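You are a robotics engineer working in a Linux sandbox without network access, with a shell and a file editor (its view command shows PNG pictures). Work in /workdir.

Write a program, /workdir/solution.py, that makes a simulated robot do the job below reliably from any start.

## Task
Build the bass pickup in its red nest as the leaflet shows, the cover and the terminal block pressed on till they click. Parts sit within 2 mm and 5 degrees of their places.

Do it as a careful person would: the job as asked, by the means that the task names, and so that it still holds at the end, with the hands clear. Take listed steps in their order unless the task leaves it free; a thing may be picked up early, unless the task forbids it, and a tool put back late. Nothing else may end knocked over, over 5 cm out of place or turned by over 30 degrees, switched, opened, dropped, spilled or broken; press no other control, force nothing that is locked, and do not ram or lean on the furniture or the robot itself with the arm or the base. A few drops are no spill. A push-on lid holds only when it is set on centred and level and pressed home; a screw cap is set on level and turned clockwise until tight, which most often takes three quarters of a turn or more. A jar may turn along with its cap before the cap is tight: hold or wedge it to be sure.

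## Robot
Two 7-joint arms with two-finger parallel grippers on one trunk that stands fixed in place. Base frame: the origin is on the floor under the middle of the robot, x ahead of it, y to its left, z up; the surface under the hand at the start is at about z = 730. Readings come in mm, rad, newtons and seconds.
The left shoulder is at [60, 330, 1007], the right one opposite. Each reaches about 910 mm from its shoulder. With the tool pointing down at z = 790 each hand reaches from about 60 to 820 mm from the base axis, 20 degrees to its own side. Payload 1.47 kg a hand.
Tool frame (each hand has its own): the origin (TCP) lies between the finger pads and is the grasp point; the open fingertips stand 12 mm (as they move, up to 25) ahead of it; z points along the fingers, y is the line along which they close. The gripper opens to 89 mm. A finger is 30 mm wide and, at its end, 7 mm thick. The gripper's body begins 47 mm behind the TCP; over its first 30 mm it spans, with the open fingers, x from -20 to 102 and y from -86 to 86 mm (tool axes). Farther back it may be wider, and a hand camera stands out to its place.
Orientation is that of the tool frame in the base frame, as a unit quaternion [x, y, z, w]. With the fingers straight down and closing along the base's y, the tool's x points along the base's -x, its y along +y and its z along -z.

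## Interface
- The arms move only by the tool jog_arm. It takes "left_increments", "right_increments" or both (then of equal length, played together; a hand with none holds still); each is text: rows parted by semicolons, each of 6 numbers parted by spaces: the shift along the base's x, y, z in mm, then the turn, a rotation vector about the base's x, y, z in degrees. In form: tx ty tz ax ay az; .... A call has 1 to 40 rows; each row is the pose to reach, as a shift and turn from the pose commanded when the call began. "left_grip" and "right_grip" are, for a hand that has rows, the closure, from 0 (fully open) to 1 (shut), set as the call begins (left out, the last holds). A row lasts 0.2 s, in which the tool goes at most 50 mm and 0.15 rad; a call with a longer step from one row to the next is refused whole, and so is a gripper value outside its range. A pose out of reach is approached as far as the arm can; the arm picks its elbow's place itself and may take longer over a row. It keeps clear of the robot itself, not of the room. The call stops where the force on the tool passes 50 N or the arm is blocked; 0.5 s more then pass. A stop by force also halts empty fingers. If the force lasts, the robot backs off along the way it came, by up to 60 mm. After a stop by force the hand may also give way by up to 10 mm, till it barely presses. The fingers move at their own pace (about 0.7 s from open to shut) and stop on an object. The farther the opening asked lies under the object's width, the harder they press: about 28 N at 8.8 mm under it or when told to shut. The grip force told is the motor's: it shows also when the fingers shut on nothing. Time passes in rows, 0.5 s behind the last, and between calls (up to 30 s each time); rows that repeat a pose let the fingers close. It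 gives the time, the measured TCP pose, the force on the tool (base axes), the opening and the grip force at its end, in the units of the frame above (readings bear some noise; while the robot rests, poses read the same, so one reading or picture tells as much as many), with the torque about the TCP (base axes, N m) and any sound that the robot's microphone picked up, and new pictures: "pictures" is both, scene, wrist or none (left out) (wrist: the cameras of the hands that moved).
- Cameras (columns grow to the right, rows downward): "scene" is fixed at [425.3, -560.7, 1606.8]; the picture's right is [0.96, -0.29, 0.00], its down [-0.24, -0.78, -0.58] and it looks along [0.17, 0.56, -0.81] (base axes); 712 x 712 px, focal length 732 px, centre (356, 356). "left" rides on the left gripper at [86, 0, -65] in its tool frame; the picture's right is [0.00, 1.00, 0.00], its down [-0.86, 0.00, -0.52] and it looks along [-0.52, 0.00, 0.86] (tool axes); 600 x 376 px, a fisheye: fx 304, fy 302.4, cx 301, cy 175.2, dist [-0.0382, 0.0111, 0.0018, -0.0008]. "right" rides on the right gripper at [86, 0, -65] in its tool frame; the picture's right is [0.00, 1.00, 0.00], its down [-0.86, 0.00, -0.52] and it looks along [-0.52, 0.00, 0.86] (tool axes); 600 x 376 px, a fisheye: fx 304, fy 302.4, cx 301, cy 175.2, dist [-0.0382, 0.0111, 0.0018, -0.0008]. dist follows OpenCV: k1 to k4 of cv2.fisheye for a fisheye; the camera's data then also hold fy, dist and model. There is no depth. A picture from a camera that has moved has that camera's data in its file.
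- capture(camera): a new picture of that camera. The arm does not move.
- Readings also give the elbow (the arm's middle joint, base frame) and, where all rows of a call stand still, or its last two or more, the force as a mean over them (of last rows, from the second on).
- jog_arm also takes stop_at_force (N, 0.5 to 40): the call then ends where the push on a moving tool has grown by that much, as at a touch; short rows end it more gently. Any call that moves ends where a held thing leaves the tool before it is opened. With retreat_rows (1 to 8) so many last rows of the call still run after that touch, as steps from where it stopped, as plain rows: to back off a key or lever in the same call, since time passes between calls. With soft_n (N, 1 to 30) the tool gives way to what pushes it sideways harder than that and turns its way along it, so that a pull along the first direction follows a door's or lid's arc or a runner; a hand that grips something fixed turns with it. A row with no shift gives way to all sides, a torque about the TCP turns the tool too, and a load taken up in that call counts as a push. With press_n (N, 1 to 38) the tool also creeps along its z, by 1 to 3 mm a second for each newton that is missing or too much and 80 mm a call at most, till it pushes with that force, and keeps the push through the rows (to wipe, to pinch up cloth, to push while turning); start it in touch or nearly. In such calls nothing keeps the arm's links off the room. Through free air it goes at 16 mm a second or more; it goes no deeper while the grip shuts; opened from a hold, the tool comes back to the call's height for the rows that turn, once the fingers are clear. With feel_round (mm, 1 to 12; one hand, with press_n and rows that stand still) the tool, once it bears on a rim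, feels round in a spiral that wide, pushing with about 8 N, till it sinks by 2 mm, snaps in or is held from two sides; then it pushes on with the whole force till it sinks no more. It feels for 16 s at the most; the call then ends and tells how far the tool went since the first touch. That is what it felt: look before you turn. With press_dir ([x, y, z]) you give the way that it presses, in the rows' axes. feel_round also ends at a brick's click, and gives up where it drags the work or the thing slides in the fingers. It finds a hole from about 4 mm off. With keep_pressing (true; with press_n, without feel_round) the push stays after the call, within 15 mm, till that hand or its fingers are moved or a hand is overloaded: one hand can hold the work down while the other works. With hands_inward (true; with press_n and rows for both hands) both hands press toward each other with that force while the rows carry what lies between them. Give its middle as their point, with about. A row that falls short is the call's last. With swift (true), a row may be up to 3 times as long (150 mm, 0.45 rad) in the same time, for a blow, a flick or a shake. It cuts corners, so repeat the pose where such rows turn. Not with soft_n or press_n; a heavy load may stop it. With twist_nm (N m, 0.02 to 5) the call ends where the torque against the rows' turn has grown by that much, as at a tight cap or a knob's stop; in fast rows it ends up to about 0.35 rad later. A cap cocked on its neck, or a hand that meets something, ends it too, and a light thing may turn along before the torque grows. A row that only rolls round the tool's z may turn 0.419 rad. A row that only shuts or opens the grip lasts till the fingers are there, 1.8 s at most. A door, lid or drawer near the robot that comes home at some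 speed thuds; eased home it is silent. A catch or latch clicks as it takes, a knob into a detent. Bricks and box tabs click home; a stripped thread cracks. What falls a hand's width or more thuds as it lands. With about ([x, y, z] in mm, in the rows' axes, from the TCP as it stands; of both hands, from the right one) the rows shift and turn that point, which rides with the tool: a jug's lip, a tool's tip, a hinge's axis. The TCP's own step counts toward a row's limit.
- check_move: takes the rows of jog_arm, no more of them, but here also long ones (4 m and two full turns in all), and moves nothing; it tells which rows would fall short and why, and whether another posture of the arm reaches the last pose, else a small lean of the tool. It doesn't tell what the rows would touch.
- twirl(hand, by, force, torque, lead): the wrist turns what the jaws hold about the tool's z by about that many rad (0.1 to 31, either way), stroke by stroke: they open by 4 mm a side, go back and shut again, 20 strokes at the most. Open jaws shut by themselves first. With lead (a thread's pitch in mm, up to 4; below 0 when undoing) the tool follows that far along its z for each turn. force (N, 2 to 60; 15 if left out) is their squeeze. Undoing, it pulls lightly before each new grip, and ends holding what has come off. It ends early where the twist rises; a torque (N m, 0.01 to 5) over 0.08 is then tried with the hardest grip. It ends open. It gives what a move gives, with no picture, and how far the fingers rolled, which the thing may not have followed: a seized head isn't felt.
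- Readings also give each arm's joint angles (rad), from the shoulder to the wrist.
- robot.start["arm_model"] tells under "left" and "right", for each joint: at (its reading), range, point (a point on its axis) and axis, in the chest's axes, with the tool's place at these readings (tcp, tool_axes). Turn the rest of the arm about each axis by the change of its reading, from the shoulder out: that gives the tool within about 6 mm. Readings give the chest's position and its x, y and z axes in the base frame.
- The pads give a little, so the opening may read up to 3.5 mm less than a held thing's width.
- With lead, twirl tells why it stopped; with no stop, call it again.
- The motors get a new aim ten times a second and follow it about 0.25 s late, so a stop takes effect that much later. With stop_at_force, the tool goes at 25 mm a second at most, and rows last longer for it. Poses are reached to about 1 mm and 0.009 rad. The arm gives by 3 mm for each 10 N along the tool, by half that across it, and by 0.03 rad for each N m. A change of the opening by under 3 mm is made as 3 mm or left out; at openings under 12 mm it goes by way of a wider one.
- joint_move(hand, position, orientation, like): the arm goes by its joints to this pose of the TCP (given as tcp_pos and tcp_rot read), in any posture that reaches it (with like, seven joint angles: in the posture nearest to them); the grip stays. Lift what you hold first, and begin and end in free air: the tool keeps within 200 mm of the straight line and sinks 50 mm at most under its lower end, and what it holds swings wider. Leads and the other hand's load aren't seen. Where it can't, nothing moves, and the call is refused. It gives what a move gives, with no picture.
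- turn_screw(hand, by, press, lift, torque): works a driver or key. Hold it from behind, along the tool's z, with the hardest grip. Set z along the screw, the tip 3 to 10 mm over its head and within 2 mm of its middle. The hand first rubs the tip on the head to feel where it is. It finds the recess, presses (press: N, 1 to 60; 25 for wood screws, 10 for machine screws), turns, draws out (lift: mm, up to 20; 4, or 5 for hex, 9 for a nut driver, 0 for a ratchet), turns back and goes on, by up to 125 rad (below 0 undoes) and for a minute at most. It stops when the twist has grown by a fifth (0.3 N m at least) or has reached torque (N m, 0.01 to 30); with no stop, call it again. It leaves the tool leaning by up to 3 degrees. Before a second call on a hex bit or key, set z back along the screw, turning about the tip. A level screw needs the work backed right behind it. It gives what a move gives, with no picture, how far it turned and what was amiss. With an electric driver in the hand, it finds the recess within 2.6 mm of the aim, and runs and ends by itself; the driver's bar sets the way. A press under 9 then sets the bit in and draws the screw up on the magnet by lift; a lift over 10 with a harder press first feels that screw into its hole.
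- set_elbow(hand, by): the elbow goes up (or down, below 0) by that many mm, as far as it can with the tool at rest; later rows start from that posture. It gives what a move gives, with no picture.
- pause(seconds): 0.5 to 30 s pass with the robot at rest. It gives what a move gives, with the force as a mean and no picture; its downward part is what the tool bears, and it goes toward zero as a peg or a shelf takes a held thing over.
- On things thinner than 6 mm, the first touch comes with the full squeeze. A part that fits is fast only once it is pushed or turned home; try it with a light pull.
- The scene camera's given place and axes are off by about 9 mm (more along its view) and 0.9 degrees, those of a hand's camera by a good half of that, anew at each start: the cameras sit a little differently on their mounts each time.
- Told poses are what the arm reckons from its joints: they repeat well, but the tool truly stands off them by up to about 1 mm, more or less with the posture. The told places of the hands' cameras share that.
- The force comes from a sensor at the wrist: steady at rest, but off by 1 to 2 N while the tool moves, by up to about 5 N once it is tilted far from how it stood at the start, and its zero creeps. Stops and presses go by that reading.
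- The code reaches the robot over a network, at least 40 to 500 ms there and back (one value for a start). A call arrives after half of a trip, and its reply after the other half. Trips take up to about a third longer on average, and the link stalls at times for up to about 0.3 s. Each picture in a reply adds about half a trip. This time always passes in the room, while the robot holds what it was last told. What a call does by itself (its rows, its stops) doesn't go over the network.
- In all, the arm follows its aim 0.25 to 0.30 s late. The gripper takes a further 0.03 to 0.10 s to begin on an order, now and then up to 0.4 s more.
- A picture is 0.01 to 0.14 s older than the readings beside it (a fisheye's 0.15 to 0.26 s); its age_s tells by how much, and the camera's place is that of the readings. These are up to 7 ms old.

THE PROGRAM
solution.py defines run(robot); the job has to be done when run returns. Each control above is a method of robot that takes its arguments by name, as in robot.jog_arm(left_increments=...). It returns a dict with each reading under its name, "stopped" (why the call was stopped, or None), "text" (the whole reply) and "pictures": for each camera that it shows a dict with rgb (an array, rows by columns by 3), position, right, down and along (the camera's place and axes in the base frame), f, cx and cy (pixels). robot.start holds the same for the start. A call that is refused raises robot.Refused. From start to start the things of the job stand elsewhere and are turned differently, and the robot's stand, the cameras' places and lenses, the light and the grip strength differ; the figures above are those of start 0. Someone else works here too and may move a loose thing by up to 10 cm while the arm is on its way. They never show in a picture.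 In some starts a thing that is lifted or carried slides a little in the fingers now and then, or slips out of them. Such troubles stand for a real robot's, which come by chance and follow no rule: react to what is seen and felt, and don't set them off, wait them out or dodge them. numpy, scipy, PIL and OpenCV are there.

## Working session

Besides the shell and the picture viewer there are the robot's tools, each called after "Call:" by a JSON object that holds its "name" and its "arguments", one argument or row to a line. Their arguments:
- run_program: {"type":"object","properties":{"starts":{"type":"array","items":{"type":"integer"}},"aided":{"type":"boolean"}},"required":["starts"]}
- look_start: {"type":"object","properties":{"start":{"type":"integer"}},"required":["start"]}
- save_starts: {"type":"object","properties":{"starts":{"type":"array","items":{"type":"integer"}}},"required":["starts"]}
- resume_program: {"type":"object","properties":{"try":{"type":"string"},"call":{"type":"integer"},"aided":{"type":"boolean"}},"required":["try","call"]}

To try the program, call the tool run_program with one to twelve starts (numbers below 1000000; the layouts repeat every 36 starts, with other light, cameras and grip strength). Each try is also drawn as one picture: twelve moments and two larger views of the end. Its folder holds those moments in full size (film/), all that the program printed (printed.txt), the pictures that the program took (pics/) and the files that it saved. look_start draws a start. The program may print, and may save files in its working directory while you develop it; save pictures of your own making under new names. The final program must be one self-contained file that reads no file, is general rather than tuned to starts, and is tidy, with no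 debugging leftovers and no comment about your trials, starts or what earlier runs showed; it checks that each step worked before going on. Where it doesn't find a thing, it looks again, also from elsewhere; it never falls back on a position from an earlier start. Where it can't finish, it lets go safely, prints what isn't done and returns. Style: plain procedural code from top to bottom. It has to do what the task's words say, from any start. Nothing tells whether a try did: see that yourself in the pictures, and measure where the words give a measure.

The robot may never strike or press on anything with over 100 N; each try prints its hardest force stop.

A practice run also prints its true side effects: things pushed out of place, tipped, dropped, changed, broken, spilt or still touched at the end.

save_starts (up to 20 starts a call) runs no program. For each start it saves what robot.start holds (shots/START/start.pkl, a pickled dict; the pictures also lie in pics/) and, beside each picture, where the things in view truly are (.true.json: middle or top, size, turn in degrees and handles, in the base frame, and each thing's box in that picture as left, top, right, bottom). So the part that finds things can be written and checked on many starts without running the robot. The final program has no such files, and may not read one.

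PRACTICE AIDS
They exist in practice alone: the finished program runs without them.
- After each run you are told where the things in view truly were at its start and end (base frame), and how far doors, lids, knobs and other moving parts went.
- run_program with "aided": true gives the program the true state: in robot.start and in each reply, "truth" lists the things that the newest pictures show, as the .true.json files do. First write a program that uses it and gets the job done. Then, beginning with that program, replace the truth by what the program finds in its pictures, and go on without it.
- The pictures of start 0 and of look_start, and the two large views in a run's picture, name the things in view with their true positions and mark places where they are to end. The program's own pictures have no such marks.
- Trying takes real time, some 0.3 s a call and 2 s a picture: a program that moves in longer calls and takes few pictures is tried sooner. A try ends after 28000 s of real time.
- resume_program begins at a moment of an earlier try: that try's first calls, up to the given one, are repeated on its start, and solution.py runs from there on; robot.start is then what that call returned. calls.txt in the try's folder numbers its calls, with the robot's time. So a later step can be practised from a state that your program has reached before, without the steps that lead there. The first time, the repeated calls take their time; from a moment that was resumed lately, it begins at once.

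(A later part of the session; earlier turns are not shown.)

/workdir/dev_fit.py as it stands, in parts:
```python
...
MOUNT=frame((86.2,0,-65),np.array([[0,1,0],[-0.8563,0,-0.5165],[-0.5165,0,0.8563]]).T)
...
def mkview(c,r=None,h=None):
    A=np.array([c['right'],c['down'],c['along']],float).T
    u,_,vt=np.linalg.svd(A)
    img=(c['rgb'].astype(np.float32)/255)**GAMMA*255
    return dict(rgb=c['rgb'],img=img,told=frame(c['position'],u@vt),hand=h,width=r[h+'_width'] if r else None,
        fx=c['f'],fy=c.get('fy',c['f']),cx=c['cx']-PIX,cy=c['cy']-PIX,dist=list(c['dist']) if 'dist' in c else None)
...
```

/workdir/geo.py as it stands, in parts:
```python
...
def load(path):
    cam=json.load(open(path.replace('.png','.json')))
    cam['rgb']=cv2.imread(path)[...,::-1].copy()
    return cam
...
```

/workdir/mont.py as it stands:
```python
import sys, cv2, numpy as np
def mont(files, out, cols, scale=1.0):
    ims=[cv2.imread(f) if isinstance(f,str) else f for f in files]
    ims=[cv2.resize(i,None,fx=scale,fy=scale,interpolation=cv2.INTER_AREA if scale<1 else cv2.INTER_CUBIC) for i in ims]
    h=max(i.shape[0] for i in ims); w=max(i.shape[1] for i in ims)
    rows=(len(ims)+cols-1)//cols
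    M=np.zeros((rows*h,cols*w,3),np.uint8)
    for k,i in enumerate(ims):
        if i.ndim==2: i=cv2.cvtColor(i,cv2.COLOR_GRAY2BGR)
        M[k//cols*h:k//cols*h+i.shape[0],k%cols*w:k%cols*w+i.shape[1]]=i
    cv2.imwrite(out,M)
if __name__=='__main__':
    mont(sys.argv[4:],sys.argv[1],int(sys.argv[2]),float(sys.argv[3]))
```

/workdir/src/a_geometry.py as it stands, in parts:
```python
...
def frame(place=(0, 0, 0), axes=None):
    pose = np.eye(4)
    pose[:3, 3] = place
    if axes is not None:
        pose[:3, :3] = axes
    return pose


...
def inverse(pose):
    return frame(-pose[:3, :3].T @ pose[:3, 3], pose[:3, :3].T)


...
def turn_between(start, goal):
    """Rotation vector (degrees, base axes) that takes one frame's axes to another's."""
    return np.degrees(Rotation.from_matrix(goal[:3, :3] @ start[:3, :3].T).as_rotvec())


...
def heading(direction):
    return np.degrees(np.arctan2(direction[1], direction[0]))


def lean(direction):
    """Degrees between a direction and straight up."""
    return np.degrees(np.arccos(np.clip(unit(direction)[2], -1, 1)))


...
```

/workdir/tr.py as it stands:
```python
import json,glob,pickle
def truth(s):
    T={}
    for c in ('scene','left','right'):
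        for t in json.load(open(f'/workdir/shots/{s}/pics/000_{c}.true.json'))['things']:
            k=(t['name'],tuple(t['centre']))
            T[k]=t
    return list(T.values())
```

View /workdir/v/a.png

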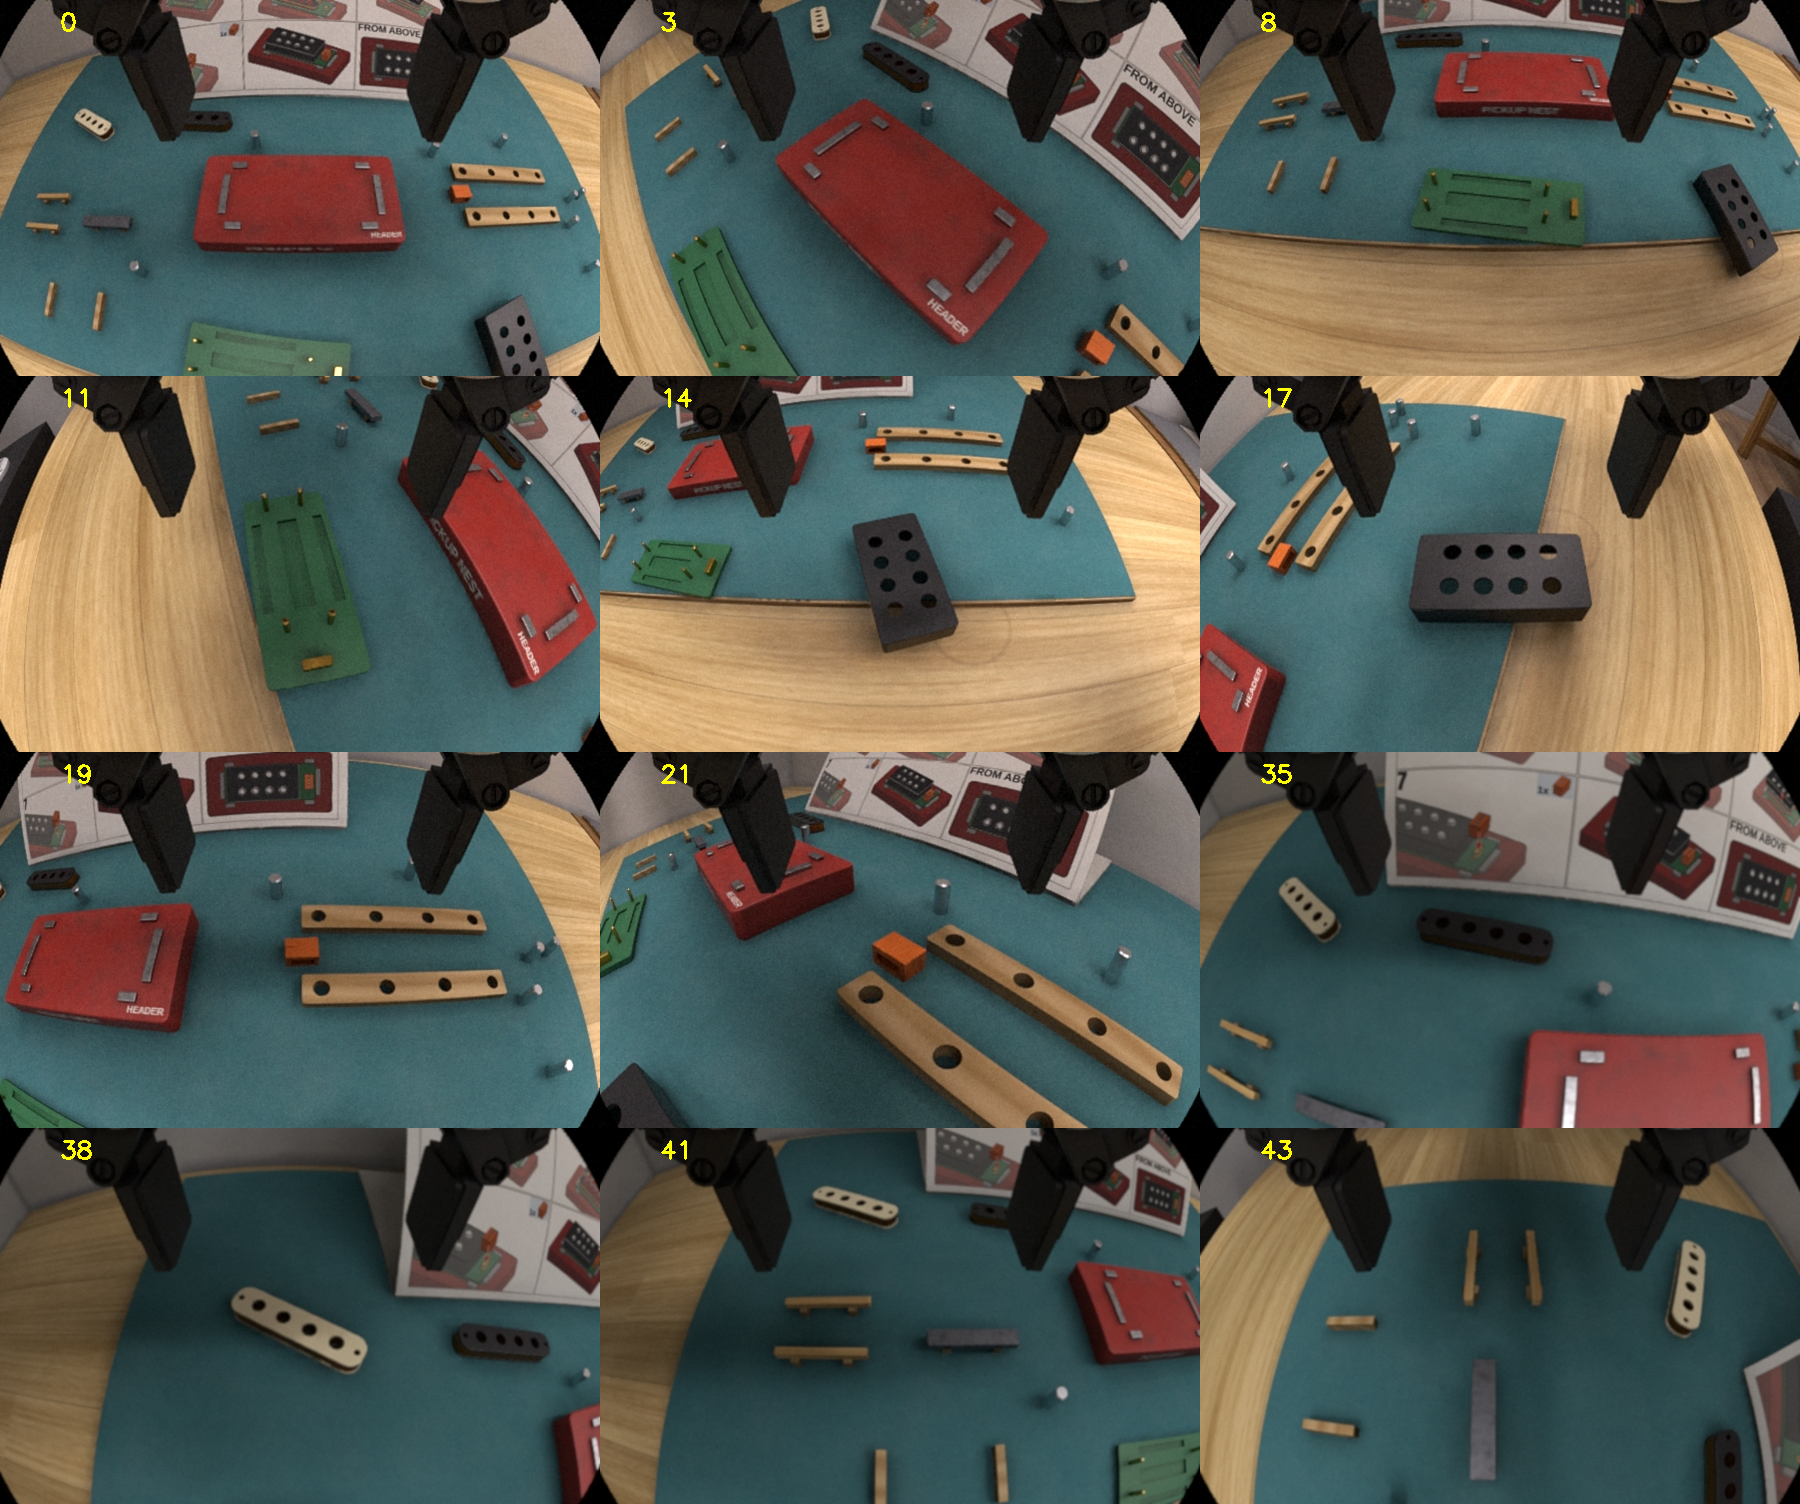

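```bash
cd /workdir; cat > t1.py <<'E'
exec(open('src/a_geometry.py').read())
import pickle,glob
np.set_printoptions(precision=1,suppress=True,linewidth=200)
for f in ['runs/005_start10/log.pkl','runs/007_start10/log.pkl']:
  L=pickle.load(open(f,'rb'))
  last={}
  for r in L[2:]:
    for h,s in(('left',1),('right',-1)):
        if h+'_tcp_pos' not in r: continue
        T=frame(r[h+'_tcp_pos'],Rotation.from_quat(r[h+'_tcp_rot']).as_matrix())
        if h in last and np.linalg.norm(T[:3,3]-last[h][:3,3])<70: continue
        last[h]=T
        F=T[:3,3]-246.8*T[:3,2]; S=np.array([60,330*s,1007]); E=np.array(r[h+'_elbow'])
        d=T[:3,:3].T@(E-F); d2=T[:3,:3].T@(S-F)
        print(h,T[:3,3],'tilt %.0f'%lean(-T[:3,2]),'E',E,'q',np.degrees(r[h+'_joint angles']),'hE %.0f hS %.0f r %.0f'%(heading(d),heading(d2),np.linalg.norm(S-F)))
P=np.array([[*pickle.load(open(f'shots/{s}/start.pkl','rb'))['left_tcp_pos'],*pickle.load(open(f'shots/{s}/start.pkl','rb'))['right_tcp_pos']] for s in range(36)]); print(P.min(0),P.max(0))
E
python3 t1.py; grep -h -i -A3 "check\|short" runs/00[246]*/printed.txt | cut -c1-400 | head -20
```

```text
left [ 400.2  398.7 1050.4] tilt 0 E [ -26.   411.9 1280. ] q [  30.   -31.6  -32.   127.3  -16.4   80.6 -175.3] hE 2 hS -11 r 452
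right [ 520.1 -250.2  950.2] tilt 0 E [ 260.  -546.1 1052.1] q [ -56.5   85.5  115.6  112.3  -75.3  111.6 -120.6] hE -48 hS -10 r 505
right [602.1 -24.8 915.2] tilt 0 E [ 350.  -352.1 1070.2] q [ -14.5   79.7  101.9   75.8  -82.9  104.1 -116.6] hE -53 hS -30 r 641
right [642.4 -25.4 847.2] tilt 0 E [ 356. -335. 1041.] q [ -11.1   84.7   96.9   68.4  -87.6   98.3 -122. ] hE -47 hS -28 r 662
right [482.3   1.3 873.5] tilt 0 E [ 345.2 -396.9 1059.1] q [-23.4  81.7 100.3 103.5 -79.7  97.8 -98.5] hE -71 hS -38 r 547
right [546.9   1.5 812.3] tilt 28 E [ 353. -281. 1025.] q [  -0.7   86.9   92.5   52.1  -65.9  110.7 -123.5] hE -46 hS -32 r 689
right [474.1   1.3 821.5] tilt 25 E [ 343. -423. 1012.] q [ -28.3   90.1   96.2  125.8 -111.8   97.7  -85.4] hE -85 hS -48 r 454
right [ 466.2 -217.2  873.6] tilt 0 E [ 251.  -557.8  998. ] q [ -59.5   95.4  110.1  127.8  -81.8  109.3 -111.3] hE -58 hS -15 r 437
right [ 530.6 -217.   821.9] tilt 28 E [ 321.1 -472.9 1000.2] q [ -38.7   93.4  101.3   86.2  -70.9  118.8 -125. ] hE -44 hS -13 r 598
right [ 647.3 -189.7  852.6] tilt 0 E [ 327.9 -458.9 1023.2] q [ -35.7   89.1  102.8   86.2  -89.6  102.5 -129.1] hE -40 hS -14 r 611
right [ 653.1 -270.3  851.3] tilt 0 E [ 303.1 -500.1 1034. ] q [ -45.    86.4   99.9   88.1  -86.3  100.2 -136.3] hE -33 hS -6 r 604
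right [ 379.4 -380.6  900.2] tilt 0 E [  80.  -626.1  982.8] q [ -95.    99.6  118.7  144.1  -72.1  114.  -129.8] hE -39 hS 9 r 351
right [ 379.9 -380.4  829.5] tilt 0 E [  45.9 -626.9  985.1] q [-102.5   96.8  104.5  149.2  -80.7  103.  -132.6] hE -37 hS 9 r 331
right [ 380.  -379.4  754.5] tilt 0 E [  32.9 -623.1  963. ] q [-105.5   98.6   89.7  151.3  -94.3   97.3 -134.5] hE -35 hS 9 r 324
right [ 399.7 -378.7  999.9] tilt 0 E [  96.1 -616.  1083. ] q [ -91.2   81.3  127.5  129.9  -57.8  111.5 -132.3] hE -38 hS 8 r 417
left [520.5 249.  950.6] tilt 0 E [ 260.1  546.  1052. ] q [ -56.5   85.6  115.6  112.2  -75.3  111.5 -120.4] hE 49 hS 10 r 505
left [601.  -24.4 914.8] tilt 0 E [ 349.   303.1 1073.9] q [  -4.9   78.6   99.9   66.4  -83.6  103.8 -116.8] hE 53 hS 33 r 666
left [643.4 -25.2 847.7] tilt 0 E [ 350.9  280.  1046.9] q [  -0.5   82.8   93.8   56.6  -86.    97.  -123.4] hE 46 hS 31 r 688
left [733.3  83.5 851.9] tilt 0 E [ 335.1  223.9 1048.9] q [  10.7   81.7   89.6   19.1  -86.7   97.6 -143.2] hE 26 hS 27 r 722
left [761.2 256.8 850.8] tilt 0 E [ 352.2  367.1 1054. ] q [ -17.5   80.4   87.5   42.7  -81.6   95.1 -154.6] hE 15 hS 6 r 709
left [618.6 214.8 857.2] tilt 0 E [ 303.9  495.  1051.9] q [ -44.3   82.4   97.6   95.4  -81.5   96.8 -127.8] hE 42 hS 12 r 579
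left [379.2 380.8 900. ] tilt 0 E [  70.1  628.  1006.9] q [ -97.2   94.6  117.4  144.1  -70.1  109.7 -130.9] hE 39 hS -9 r 352
left [379.9 380.4 829.3] tilt 0 E [ 53.  625.9 975.1] q [-101.2   98.9  105.   149.   -81.7  105.8 -132. ] hE 37 hS -8 r 332
left [449.5 300.3 950.2] tilt 0 E [ 191.   594.  1046.9] q [ -72.6   87.3  119.4  127.1  -68.8  111.2 -121.1] hE 48 hS 4 r 435
right [ 520.1 -250.7  950.5] tilt 0 E [ 258.9 -546.  1053.1] q [ -56.6   85.5  115.6  112.3  -75.3  111.6 -120.6] hE -48 hS -10 r 504
right [370.7 -39.6 814.3] tilt 0 E [ 323.2 -461.  1053. ] q [-36.7  81.9  95.8 130.4 -80.2  89.5   4.1] hE -174 hS -133 r 430
right [500.6 -61.3 900.4] tilt 0 E [ 308.  -440.1 1130. ] q [ -35.1   66.2   95.   107.   -65.5   87.6 -107.3] hE -63 hS -32 r 535
left [560.  189.7 930. ] tilt 0 E [ 279.9  502.  1111. ] q [-48.6  71.4 101.8 103.6 -69.1  96.6 -31.8] hE 138 hS 106 r 547
left [ 500.2  139.7 1000. ] tilt 0 E [ 304.  477. 1093.] q [ -40.6   77.6  116.9  104.1  -69.9  112.  -154.6] hE 15 hS -22 r 536
left [450.  301.  950.6] tilt 1 E [ 144.9  589.9 1124. ] q [ -81.9   70.7  114.5  128.9  -59.8   95.2 -127.1] hE 44 hS 4 r 433
right [ 637.3 -264.4  803.3] tilt 0 E [ 284.2 -492.9 1114.9] q [-46.6  65.8  75.   95.9 -66.5  73.7 -47.1] hE -123 hS -97 r 582
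[ 376.    38.6  982.7  365.7 -657.   984.2] [ 584.4  341.6 1086.5  559.7  -76.7 1092.3]
right hand out of reach, approached as far as the arm can: row 3 (row 3: joint 1 at its end (1 is at the shoulder); short by 11.0 mm and 0.0 rad)
right joints allow a turn about the tool's z of: [5.76, -0.349]
chest position: [-0.1, -0.1, 1007.0]
chest axes: [[1.0, 0.0, 0.0], [0.0, 1.0, 0.0], [0.0, 0.0, 1.0]]
--
left hand would fall short: row 3, 4, 5, 6 (row 3: the arm is stretched; short by 22.0 mm and 0.052 rad; no clear posture reaches the last pose from here)
```

```bash
cd /workdir; cat g1.py | head -60; echo ....; cat g2.py | head -70; echo ....; cat g3.py | head -60; python3 - <<'E'
from tr import *
for s in range(36):
    T=truth(s)
    print(s,' | '.join('%s yaw %d tilt %d z %s'%(t['name'][:12],t['yaw'],t['tilt'],t['foot_top_z']) for t in T if t['tilt']>1 and t['name']!='terminal block'), '| block',[(t['yaw'],t['tilt'],t['foot_top_z']) for t in T if t['name']=='terminal block'])
E
```

```text
from dev_fit import *
import dev_fit,sys
from mont import mont
dev_fit.GAMMA=float(sys.argv[1]) if len(sys.argv)>1 else 1
dev_fit.PIX=float(sys.argv[2]) if len(sys.argv)>2 else 0
L=pickle.load(open('/workdir/runs/005_start10/log.pkl','rb'))
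V=[mkview(r['pictures'][h],r,h) for r in L[1:] for h in r['pictures'] if h!='scene']
def nest(g):
    Ln,Wn,cr,gh,ex,el,ew,sx,sy,sl,sw,off=g
    m=[rim(-off,0,0,Ln,Wn,cr,step=3)]
    for s in (1,-1):
        m.append(rim(s*ex,0,gh,ew,el))
        for t in (1,-1): m.append(rim(s*sx,t*sy,gh,sl,sw))
    return np.vstack(m)
g0=[176,90,6,4,67,40,6,56,31,14,6,2]
def build(x):
    T=shift(*x[12:15])@turn(Z,-90)@nudge([0,0,0,*x[15:18]]); m=nest(x[18:30]); out=[]
    for i in list(range(8))+[31,32,33,34]:
        v=V[i]; C=v['told']@nudge(x[:6] if v['hand']=='right' else x[6:12])
        out.append((v,m,inverse(C)@T,moved(inverse(C)@v['told']@inverse(MOUNT),finger_boxes(v['width']))))
    return out
x=np.r_[np.zeros(12),650,-25,760,0,0,0,g0]
sp=np.r_[[5,5,5,.6,.6,.6]*2,5,5,5,.02,.02,.02,np.zeros(12)]
x,e=solve(build,x,sp,[14,12,10,8,6,4,3,2])
sp[18:]=2
x0=x.copy(); x0[:12]=0
x,e=solve(build,x,sp,[4,3,2,2,1.5,1.5],x0); print(x[:6],x[6:12],x[12:18],x[18:],np.array(e),sep='\n')
np.save('cal10.npy',x)
B=build(x)
for b in B:
    v,m,T,bx=b; C=inverse(T)
    y,e=solve(lambda y:[(v,m,T@nudge(y),bx)],np.zeros(6),[3,3,3,0,0,1],[3,2,1.5,1.5]); print(y,np.array(e))
....
from dev_fit import *
import dev_fit,sys
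from mont import mont
dev_fit.GAMMA=float(sys.argv[1]) if len(sys.argv)>1 else 1
L=pickle.load(open('/workdir/runs/005_start10/log.pkl','rb'))
V=[mkview(r['pictures'][h],r,h) for r in L[1:] for h in r['pictures'] if h!='scene']
c=np.load('cal10.npy'); CAL={'right':c[:6],'left':c[6:12]}
ims=[]
def measure(name,idx,T0,mf,g0,gs,show,reach=(6,5,4,3)):
    n=len(idx); G=len(g0)
    def build(x):
        T=T0@nudge(x[:6]); m=mf(*x[6:6+G]); out=[]
        for k,i in enumerate(idx):
            v=V[i]; C=v['told']@nudge(CAL[v['hand']])@nudge(x[6+G+6*k:12+G+6*k])
            out.append((v,m,inverse(C)@T,moved(inverse(C)@v['told']@inverse(MOUNT),finger_boxes(v['width']))))
        return out
    x=np.r_[np.zeros(6),g0,np.zeros(6*n)]
    sp=np.r_[3,3,3,.01,.01,3,np.zeros(G),np.zeros(6*n)]
    x,e=solve(build,x,sp,reach)
    sp[6:6+G]=gs; sp[6+G:]=np.tile([.06,.06,.06,.02,.02,.02],n)
    x,e=solve(build,x,sp,[3,2.5,2,2,1.5,1.5])
    print(name,(T0@nudge(x[:6]))[:3,3],'\n  ',dict(zip(mf.__code__.co_varnames,[round(float(a),2) for a in x[6:6+G]])),np.array(e))
    B=build(x)
    for k in show: ims.append(draw(*B[k],size=480))
def plate(Ln,Wn,th,px,pl,mw,sy,sw,dep,pinx,piny,pinr,pinz,hx,hl,hw,hz,pc):
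    m=[rim(0,0,0,Ln,Wn,3),rim(0,0,-th,Ln,Wn,3,face=-Z),rim(px,0,0,pl,mw,outward=-1)]
    fl=rim(px,0,-dep,pl,mw,face=-Z,outward=-1); m.append(fl)
    for s in (1,-1):
        m.append(rim(px,s*sy,0,pl,sw,outward=-1))
        for t in (1,-1): m.append(rod(pc+t*pinx,s*piny,1,12,pinr)); m.append(arc(pc+t*pinx,s*piny,pinz,pinr*.8,count=8))
    m.append(cuboid(hx,0,0,hz,hl,hw,1.5))
    return np.vstack(m)
measure('plate',range(8,14),shift(512,1,745)@turn(Z,-97),plate,[126,54,5,-9,63,13,21,7,2,43,12.5,1.5,15,56,5,15,8,-9],1,(1,3,5))
def cover(Ln,Wn,h,hx,hy,hr,off):
    m=[rim(0,0,0,Ln,Wn,3),rim(0,0,-h,Ln,Wn,3,face=-Z)]
    for s in (1,-1):
        for k in range(4): m.append(arc(off+(k-1.5)*hx,s*hy,0,hr,outward=-1))
    return np.vstack(m)
measure('cover',range(14,19),shift(496,-217,759)@turn(Z,16),cover,[101,52,19,19,12.5,5.3,0],1,(2,4))
def bob(Ln,Wn,h,cr,hx,hr,px,pr,fl):
    m=[rim(0,0,0,Ln,Wn,cr),rim(0,0,-h,Ln,Wn,cr,face=-Z)]
    for k in range(4): m.append(arc((k-1.5)*hx,0,0,hr,outward=-1))
    for s in (1,-1): m.append(arc(s*px,0,0,pr,outward=-1,count=10))
    return np.vstack(m)
measure('cream',range(38,41),shift(779,258,753)@turn(Z,-120),bob,[95,22,13,9,19,5,43,2,1.5],1,(0,2))
measure('black',range(35,38),shift(764,98,753)@turn(Z,-97),bob,[95,22,13,9,19,5,43,2,1.5],1,(1,))
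def blk(a,b,c): return cuboid(0,0,-c/2,c/2,a,b,1.5)
measure('block',range(19,23),shift(666,-190,746)@turn(Z,2),blk,[15,22,12],1,(1,2))
measure('magnet',range(41,45),shift(627,165,751)@turn(Z,90),blk,[62,12,6],1,(1,))
def rack(a,b,h,hx,hr):
    return np.vstack([rim(0,0,0,a,b),rim(0,0,-h,a,b,face=-Z)]+[arc((k-1.5)*hx,0,0,hr,outward=-1) for k in range(4)])
measure('rack',[23,24],shift(639,-268,748)@turn(Z,90),rack,[150,22,8,42,5],1,(0,),(14,10,8,6,5,4,3))
mont(ims,'v/a.png',4,1)
....
from dev_fit import *
import dev_fit,sys
from mont import mont
dev_fit.GAMMA=2.2
L=pickle.load(open('/workdir/runs/005_start10/log.pkl','rb'))
V=[mkview(r['pictures'][h],r,h) for r in L[1:] for h in r['pictures'] if h!='scene']
def fing(w,yo,xt,pz,xf,yp,ys,zs,xs,xn):
    t=tip(w); m=[]
    for s in (1,-1):
        m+=[edge((xn,s*(w/2+yo),t-15),(xn,s*(w/2+yo),t-4),X,X,1),
            edge((xt,s*(w/2+2.5),t),(xt,s*(w/2+5.2),t),X,X,.4)]
        if w<45:
            m+=[edge((xs,s*(w/2+ys),t-zs-14),(xs,s*(w/2+ys),t-zs-1.5),X,X,1),
            edge((xs,s*(w/2+8.5),t-zs),(xs,s*(w/2+11),t-zs),X,X,.5)]
        if w>15:
            m+=[edge((-10,s*(w/2+yp),t-pz),(10,s*(w/2+yp),t-pz),X,X,1.5),
            edge((-xf,s*(w/2+yp),t-20),(-xf,s*(w/2+yp),t-6),X,X,1.5)]
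    return np.vstack(m)
def nest():
    m=[rim(-2,0,0,176,90,6,step=3)]
    for s in (1,-1):
        m.append(rim(s*67,0,3.7,6,40))
        for t in (1,-1): m.append(rim(s*55.7,t*30.8,3.7,13.5,6))
    return np.vstack(m)
NM=nest()
NV=list(range(8))+[31,32,33,34]; FV=list(range(25,31))+list(range(45,51))+[1,9,14,32,41]
def build(x):
    out=[]
    for k,i in enumerate(NV):
        v=V[i]; rt=v['hand']=='right'; C=v['told']@nudge(x[:6] if rt else x[6:12])@nudge(x[27+6*k:33+6*k])
        T=shift(*(x[12:15] if rt else x[15:18]))@turn(Z,-90)
        out.append((v,NM,inverse(C)@T,moved(inverse(C)@v['told']@inverse(MOUNT),finger_boxes(v['width']))))
    for i in FV:
        v=V[i]; rt=v['hand']=='right'
        out.append((v,fing(v['width'],*x[18:27]),inverse(MOUNT@nudge(x[:6] if rt else x[6:12])),[]))
    return out
x=np.r_[0.2,1,-1.5,.35,.2,-.1,0,3,-1,.5,0,.2,652.7,-26.4,761.5,652.7,-26.4,761.5,6.3,13.5,1,14,0,12.3,17,11,15,np.zeros(72)]
sp=np.r_[[5,5,5,.6,.6,.6]*2,[5]*6,np.zeros(9),np.zeros(72)]
x,e=solve(build,x,sp,[8,6,5,4,3])
sp[18:26]=1; sp[22]=.01; sp[27:]=np.tile([.03,.03,.03,.008,.008,.008],12)
x,e=solve(build,x,sp,[3,3,2,2,1.5,1.5]); print(x[:6],x[6:12],x[12:18],x[18:27],np.array(e),sep='\n')
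print(x[27:].reshape(-1,6))
B=build(x); ims=[]
for k in (12,14,17,18):
    v,m,T,_=B[k]
    ims.append(draw(v,m[m[:,1]>0] if k!=17 else m,T,size=400,gam=.4,pad=12))
mont(ims,'v/a.png',4,1)
0  | block [(-23.0, 90, [740.0, 752.0])]
1 pickup basep yaw 57 tilt 8 z [730.0, 765.0] | block [(177.0, 90, [740.0, 752.0])]
2 pickup basep yaw 85 tilt 12 z [730.0, 763.0] | pole piece yaw 84 tilt 90 z [728.0, 741.0] | pickup cover yaw -115 tilt 11 z [730.0, 767.0] | block [(-112.0, 90, [740.0, 752.0])]
3 pickup basep yaw 83 tilt 14 z [730.0, 766.0] | pickup cover yaw 66 tilt 8 z [730.0, 761.0] | block [(162.0, 90, [740.0, 752.0])]
4 pickup basep yaw 64 tilt 9 z [730.0, 766.0] | block [(-23.0, 90, [740.0, 752.0])]
5 pickup cover yaw -140 tilt 8 z [730.0, 765.0] | block [(65.0, 90, [740.0, 752.0])]
6 pickup cover yaw -54 tilt 8 z [730.0, 763.0] | block [(-48.0, 90, [740.0, 752.0])]
7 pickup basep yaw 6 tilt 6 z [730.0, 763.0] | pole piece yaw 90 tilt 90 z [728.0, 741.0] | block [(65.0, 90, [730.0, 742.0])]
8 pickup basep yaw -32 tilt 6 z [730.0, 763.0] | pole piece yaw -92 tilt 90 z [730.0, 739.0] | block [(-23.0, 90, [740.0, 752.0])]
9 pickup basep yaw 13 tilt 6 z [730.0, 766.0] | block [(-36.0, 90, [740.0, 752.0])]
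10  | block [(-178.0, 90, [740.0, 752.0])]
11 pickup basep yaw -78 tilt 4 z [740.0, 769.0] | black coil b yaw 172 tilt 7 z [730.0, 755.0] | block [(79.0, 90, [740.0, 752.0])]
12  | block [(35.0, 90, [740.0, 752.0])]
13 pickup cover yaw -153 tilt 10 z [730.0, 769.0] | block [(76.0, 90, [740.0, 752.0])]
14  | block [(-33.0, 90, [740.0, 752.0])]
15 pickup basep yaw 118 tilt 4 z [740.0, 769.0] | black coil b yaw 77 tilt 22 z [729.0, 758.0] | block [(142.0, 90, [740.0, 752.0])]
16 pickup basep yaw 46 tilt 8 z [730.0, 767.0] | pickup cover yaw 41 tilt 8 z [730.0, 764.0] | block [(46.0, 90, [740.0, 752.0])]
17 pickup basep yaw -113 tilt 7 z [730.0, 762.0] | block [(-111.0, 90, [740.0, 752.0])]
18 pickup basep yaw 62 tilt 8 z [730.0, 765.0] | pole piece yaw -87 tilt 90 z [728.0, 741.0] | block [(34.0, 90, [740.0, 752.0])]
19  | block [(-38.0, 90, [740.0, 752.0])]
20 pickup basep yaw -87 tilt 10 z [738.0, 769.0] | block [(93.0, 90, [740.0, 752.0])]
21 pickup basep yaw 110 tilt 4 z [740.0, 770.0] | block [(-151.0, 180, [730.0, 745.0])]
22 pickup basep yaw -107 tilt 9 z [730.0, 763.0] | block [(132.0, 90, [740.0, 752.0])]
23  | block [(-180.0, 90, [740.0, 752.0])]
24  | block [(170.0, 90, [740.0, 752.0])]
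25  | block [(174.0, 90, [740.0, 752.0])]
26 pickup basep yaw -147 tilt 10 z [734.0, 778.0] | block [(-88.0, 90, [740.0, 752.0])]
27 pickup basep yaw 58 tilt 10 z [737.0, 778.0] | block [(-128.0, 90, [740.0, 752.0])]
28 pole piece yaw -89 tilt 90 z [728.0, 741.0] | pickup cover yaw -112 tilt 9 z [730.0, 763.0] | block [(134.0, 90, [740.0, 752.0])]
29  | block [(167.0, 90, [730.0, 742.0])]
30 pickup basep yaw 39 tilt 5 z [740.0, 772.0] | block [(-150.0, 90, [740.0, 752.0])]
31 pickup basep yaw -117 tilt 9 z [730.0, 766.0] | pickup cover yaw 134 tilt 7 z [730.0, 763.0] | block [(10.0, 90, [740.0, 752.0])]
32 pickup basep yaw -172 tilt 10 z [732.0, 776.0] | pole piece yaw -86 tilt 90 z [728.0, 741.0] | block [(173.0, 90, [740.0, 752.0])]
33 pickup basep yaw -177 tilt 10 z [732.0, 776.0] | block [(25.0, 90, [740.0, 752.0])]
34 pickup basep yaw 67 tilt 4 z [740.0, 769.0] | black coil b yaw -29 tilt 10 z [729.0, 759.0] | block [(-132.0, 90, [740.0, 752.0])]
35 pickup basep yaw -113 tilt 6 z [740.0, 776.0] | block [(-96.0, 90, [740.0, 752.0])]
```

```bash
cd /workdir; cat > t1.py <<'E'
from dev_fit import *
np.set_printoptions(precision=2,suppress=True,linewidth=200)
L=pickle.load(open('runs/005_start10/log.pkl','rb'))
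print([k for k in L[5]], L[5]['text'][:900])
for r in L[::3]:
  for h,c in r['pictures'].items():
    if h=='scene': continue
    v=mkview(c,r,h); T=frame(r[h+'_tcp_pos'],Rotation.from_quat(r[h+'_tcp_rot']).as_matrix()); C=v['told']@inverse(MOUNT)
    print(h,'yaw %4.0f tilt %2.0f'%(heading(-T[:3,0]),lean(-T[:3,2])),'base',C[:3,3]-T[:3,3],'tool',(inverse(T)@C)[:3,3],T[:3,:3].T@turn_between(T,C))
E
python3 t1.py
```

```text
['stopped', 'text', 'time_s', 'left_tcp_pos', 'left_tcp_rot', 'left_force', 'left_torque', 'left_width', 'left_gripper_force', 'left_joint angles', 'left_elbow', 'right_tcp_pos', 'right_tcp_rot', 'right_force', 'right_torque', 'right_width', 'right_gripper_force', 'right_joint angles', 'right_elbow', 'right hand out of reach, approached as far as the arm can', "right joints allow a turn about the tool's z of", 'chest position', 'chest axes', 'truth', 'pictures', 'tag'] time_s: 13.1
left_tcp_pos: [400.0, 399.1, 1050.4]
left_tcp_rot: [0.0, 1.0, 0.0, 0.0]
left_force: [-0.1, 0.0, 0.0]
left_torque: [0.01, 0.0, 0.01]
left_width: 89.0
left_gripper_force: 0.1
left_joint angles: [0.524, -0.552, -0.559, 2.222, -0.286, 1.407, -3.06]
left_elbow: [-26.0, 411.9, 1280.0]
right_tcp_pos: [658.4, -24.4, 853.9]
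right_tcp_rot: [-0.001, 0.995, 0.0, -0.095]
right_force: [0.0, -0.2, 0.1]
right_torque: [0.05, -0.01, 0.0]
right_width: 89.0
right_gripper_force: 0.0
right_joint angles: [0.23, 1.426, 1.641, 0.408, -1.457, 1.883, -2.471]
right_elbow: [330.0, -213.1, 1053.0]
right hand out of reach, approached as far as the arm can: row 3 (row 3: the arm is stretched; short by 12.0 mm and 0.14 rad)
right joints allow a turn about the tool's z of: [5.585, -0.524]
chest position: [0.1, 0.2, 1006.9]
chest axes: [[1.0, 0.0, 0.0], [0.0, 1.0, 0.0], [0.0, 0.0, 1.0]]
right yaw   -0 tilt  0 base [0.4  0.61 0.09] tool [-0.4   0.61 -0.09] [ 0.1   0.   -0.09]
left yaw   -0 tilt  0 base [-1.15 -0.09 -0.96] tool [ 1.15 -0.09  0.96] [ 0.07  0.04 -0.06]
right yaw   -0 tilt  0 base [ 0.48  0.42 -0.09] tool [-0.48  0.42  0.09] [ 0.05  0.04 -0.05]
right yaw   45 tilt  0 base [ 0.5   0.31 -0.18] tool [-0.57 -0.13  0.18] [0.08 0.1  0.  ]
right yaw  -90 tilt  0 base [0.77 0.65 0.17] tool [ 0.65  0.78 -0.17] [ 0.08 -0.13  0.06]
right yaw    0 tilt  0 base [0.18 0.5  0.07] tool [-0.18  0.5  -0.07] [0.01 0.02 0.02]
right yaw  -80 tilt  0 base [0.49 0.69 0.23] tool [ 0.6   0.6  -0.22] [ 0.01 -0.16 -0.03]
right yaw   -0 tilt 28 base [0.2  0.26 0.2 ] tool [-0.08  0.26 -0.27] [ 0.15  0.05 -0.06]
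right yaw  -75 tilt 20 base [0.79 0.38 0.28] tool [ 0.05  0.87 -0.32] [ 0.04 -0.1  -0.02]
right yaw   47 tilt 20 base [ 0.83  0.6  -0.06] tool [-0.93 -0.19  0.4 ] [-0.05  0.07 -0.08]
right yaw  -70 tilt  0 base [0.21 0.26 0.14] tool [ 0.18  0.29 -0.14] [ 0.16 -0.12 -0.06]
right yaw   -0 tilt  0 base [0.57 0.48 0.06] tool [-0.57  0.49 -0.06] [ 0.09  0.02 -0.  ]
right yaw    0 tilt  0 base [0.28 0.42 0.14] tool [-0.28  0.42 -0.14] [ 0.1  -0.01 -0.  ]
left yaw  -52 tilt  0 base [-1.   -0.27 -1.05] tool [ 0.41 -0.95  1.05] [ 0.11 -0.    0.02]
left yaw    0 tilt 20 base [-1.17 -0.31 -1.2 ] tool [ 1.51 -0.31  0.72] [ 0.02  0.04 -0.02]
left yaw  -30 tilt 20 base [-0.77 -0.09 -1.24] tool [ 1.01 -0.46  0.96] [ 0.11 -0.   -0.15]
left yaw   -0 tilt 25 base [-0.93 -0.28 -1.24] tool [ 1.37 -0.28  0.72] [-0.03 -0.   -0.06]
left yaw   -0 tilt  0 base [-0.95 -0.08 -1.32] tool [ 0.95 -0.07  1.32] [ 0.12  0.06 -0.11]
left yaw   -0 tilt  1 base [-1.07 -0.12 -1.11] tool [ 1.06 -0.12  1.12] [ 0.   -0.05 -0.11]
```

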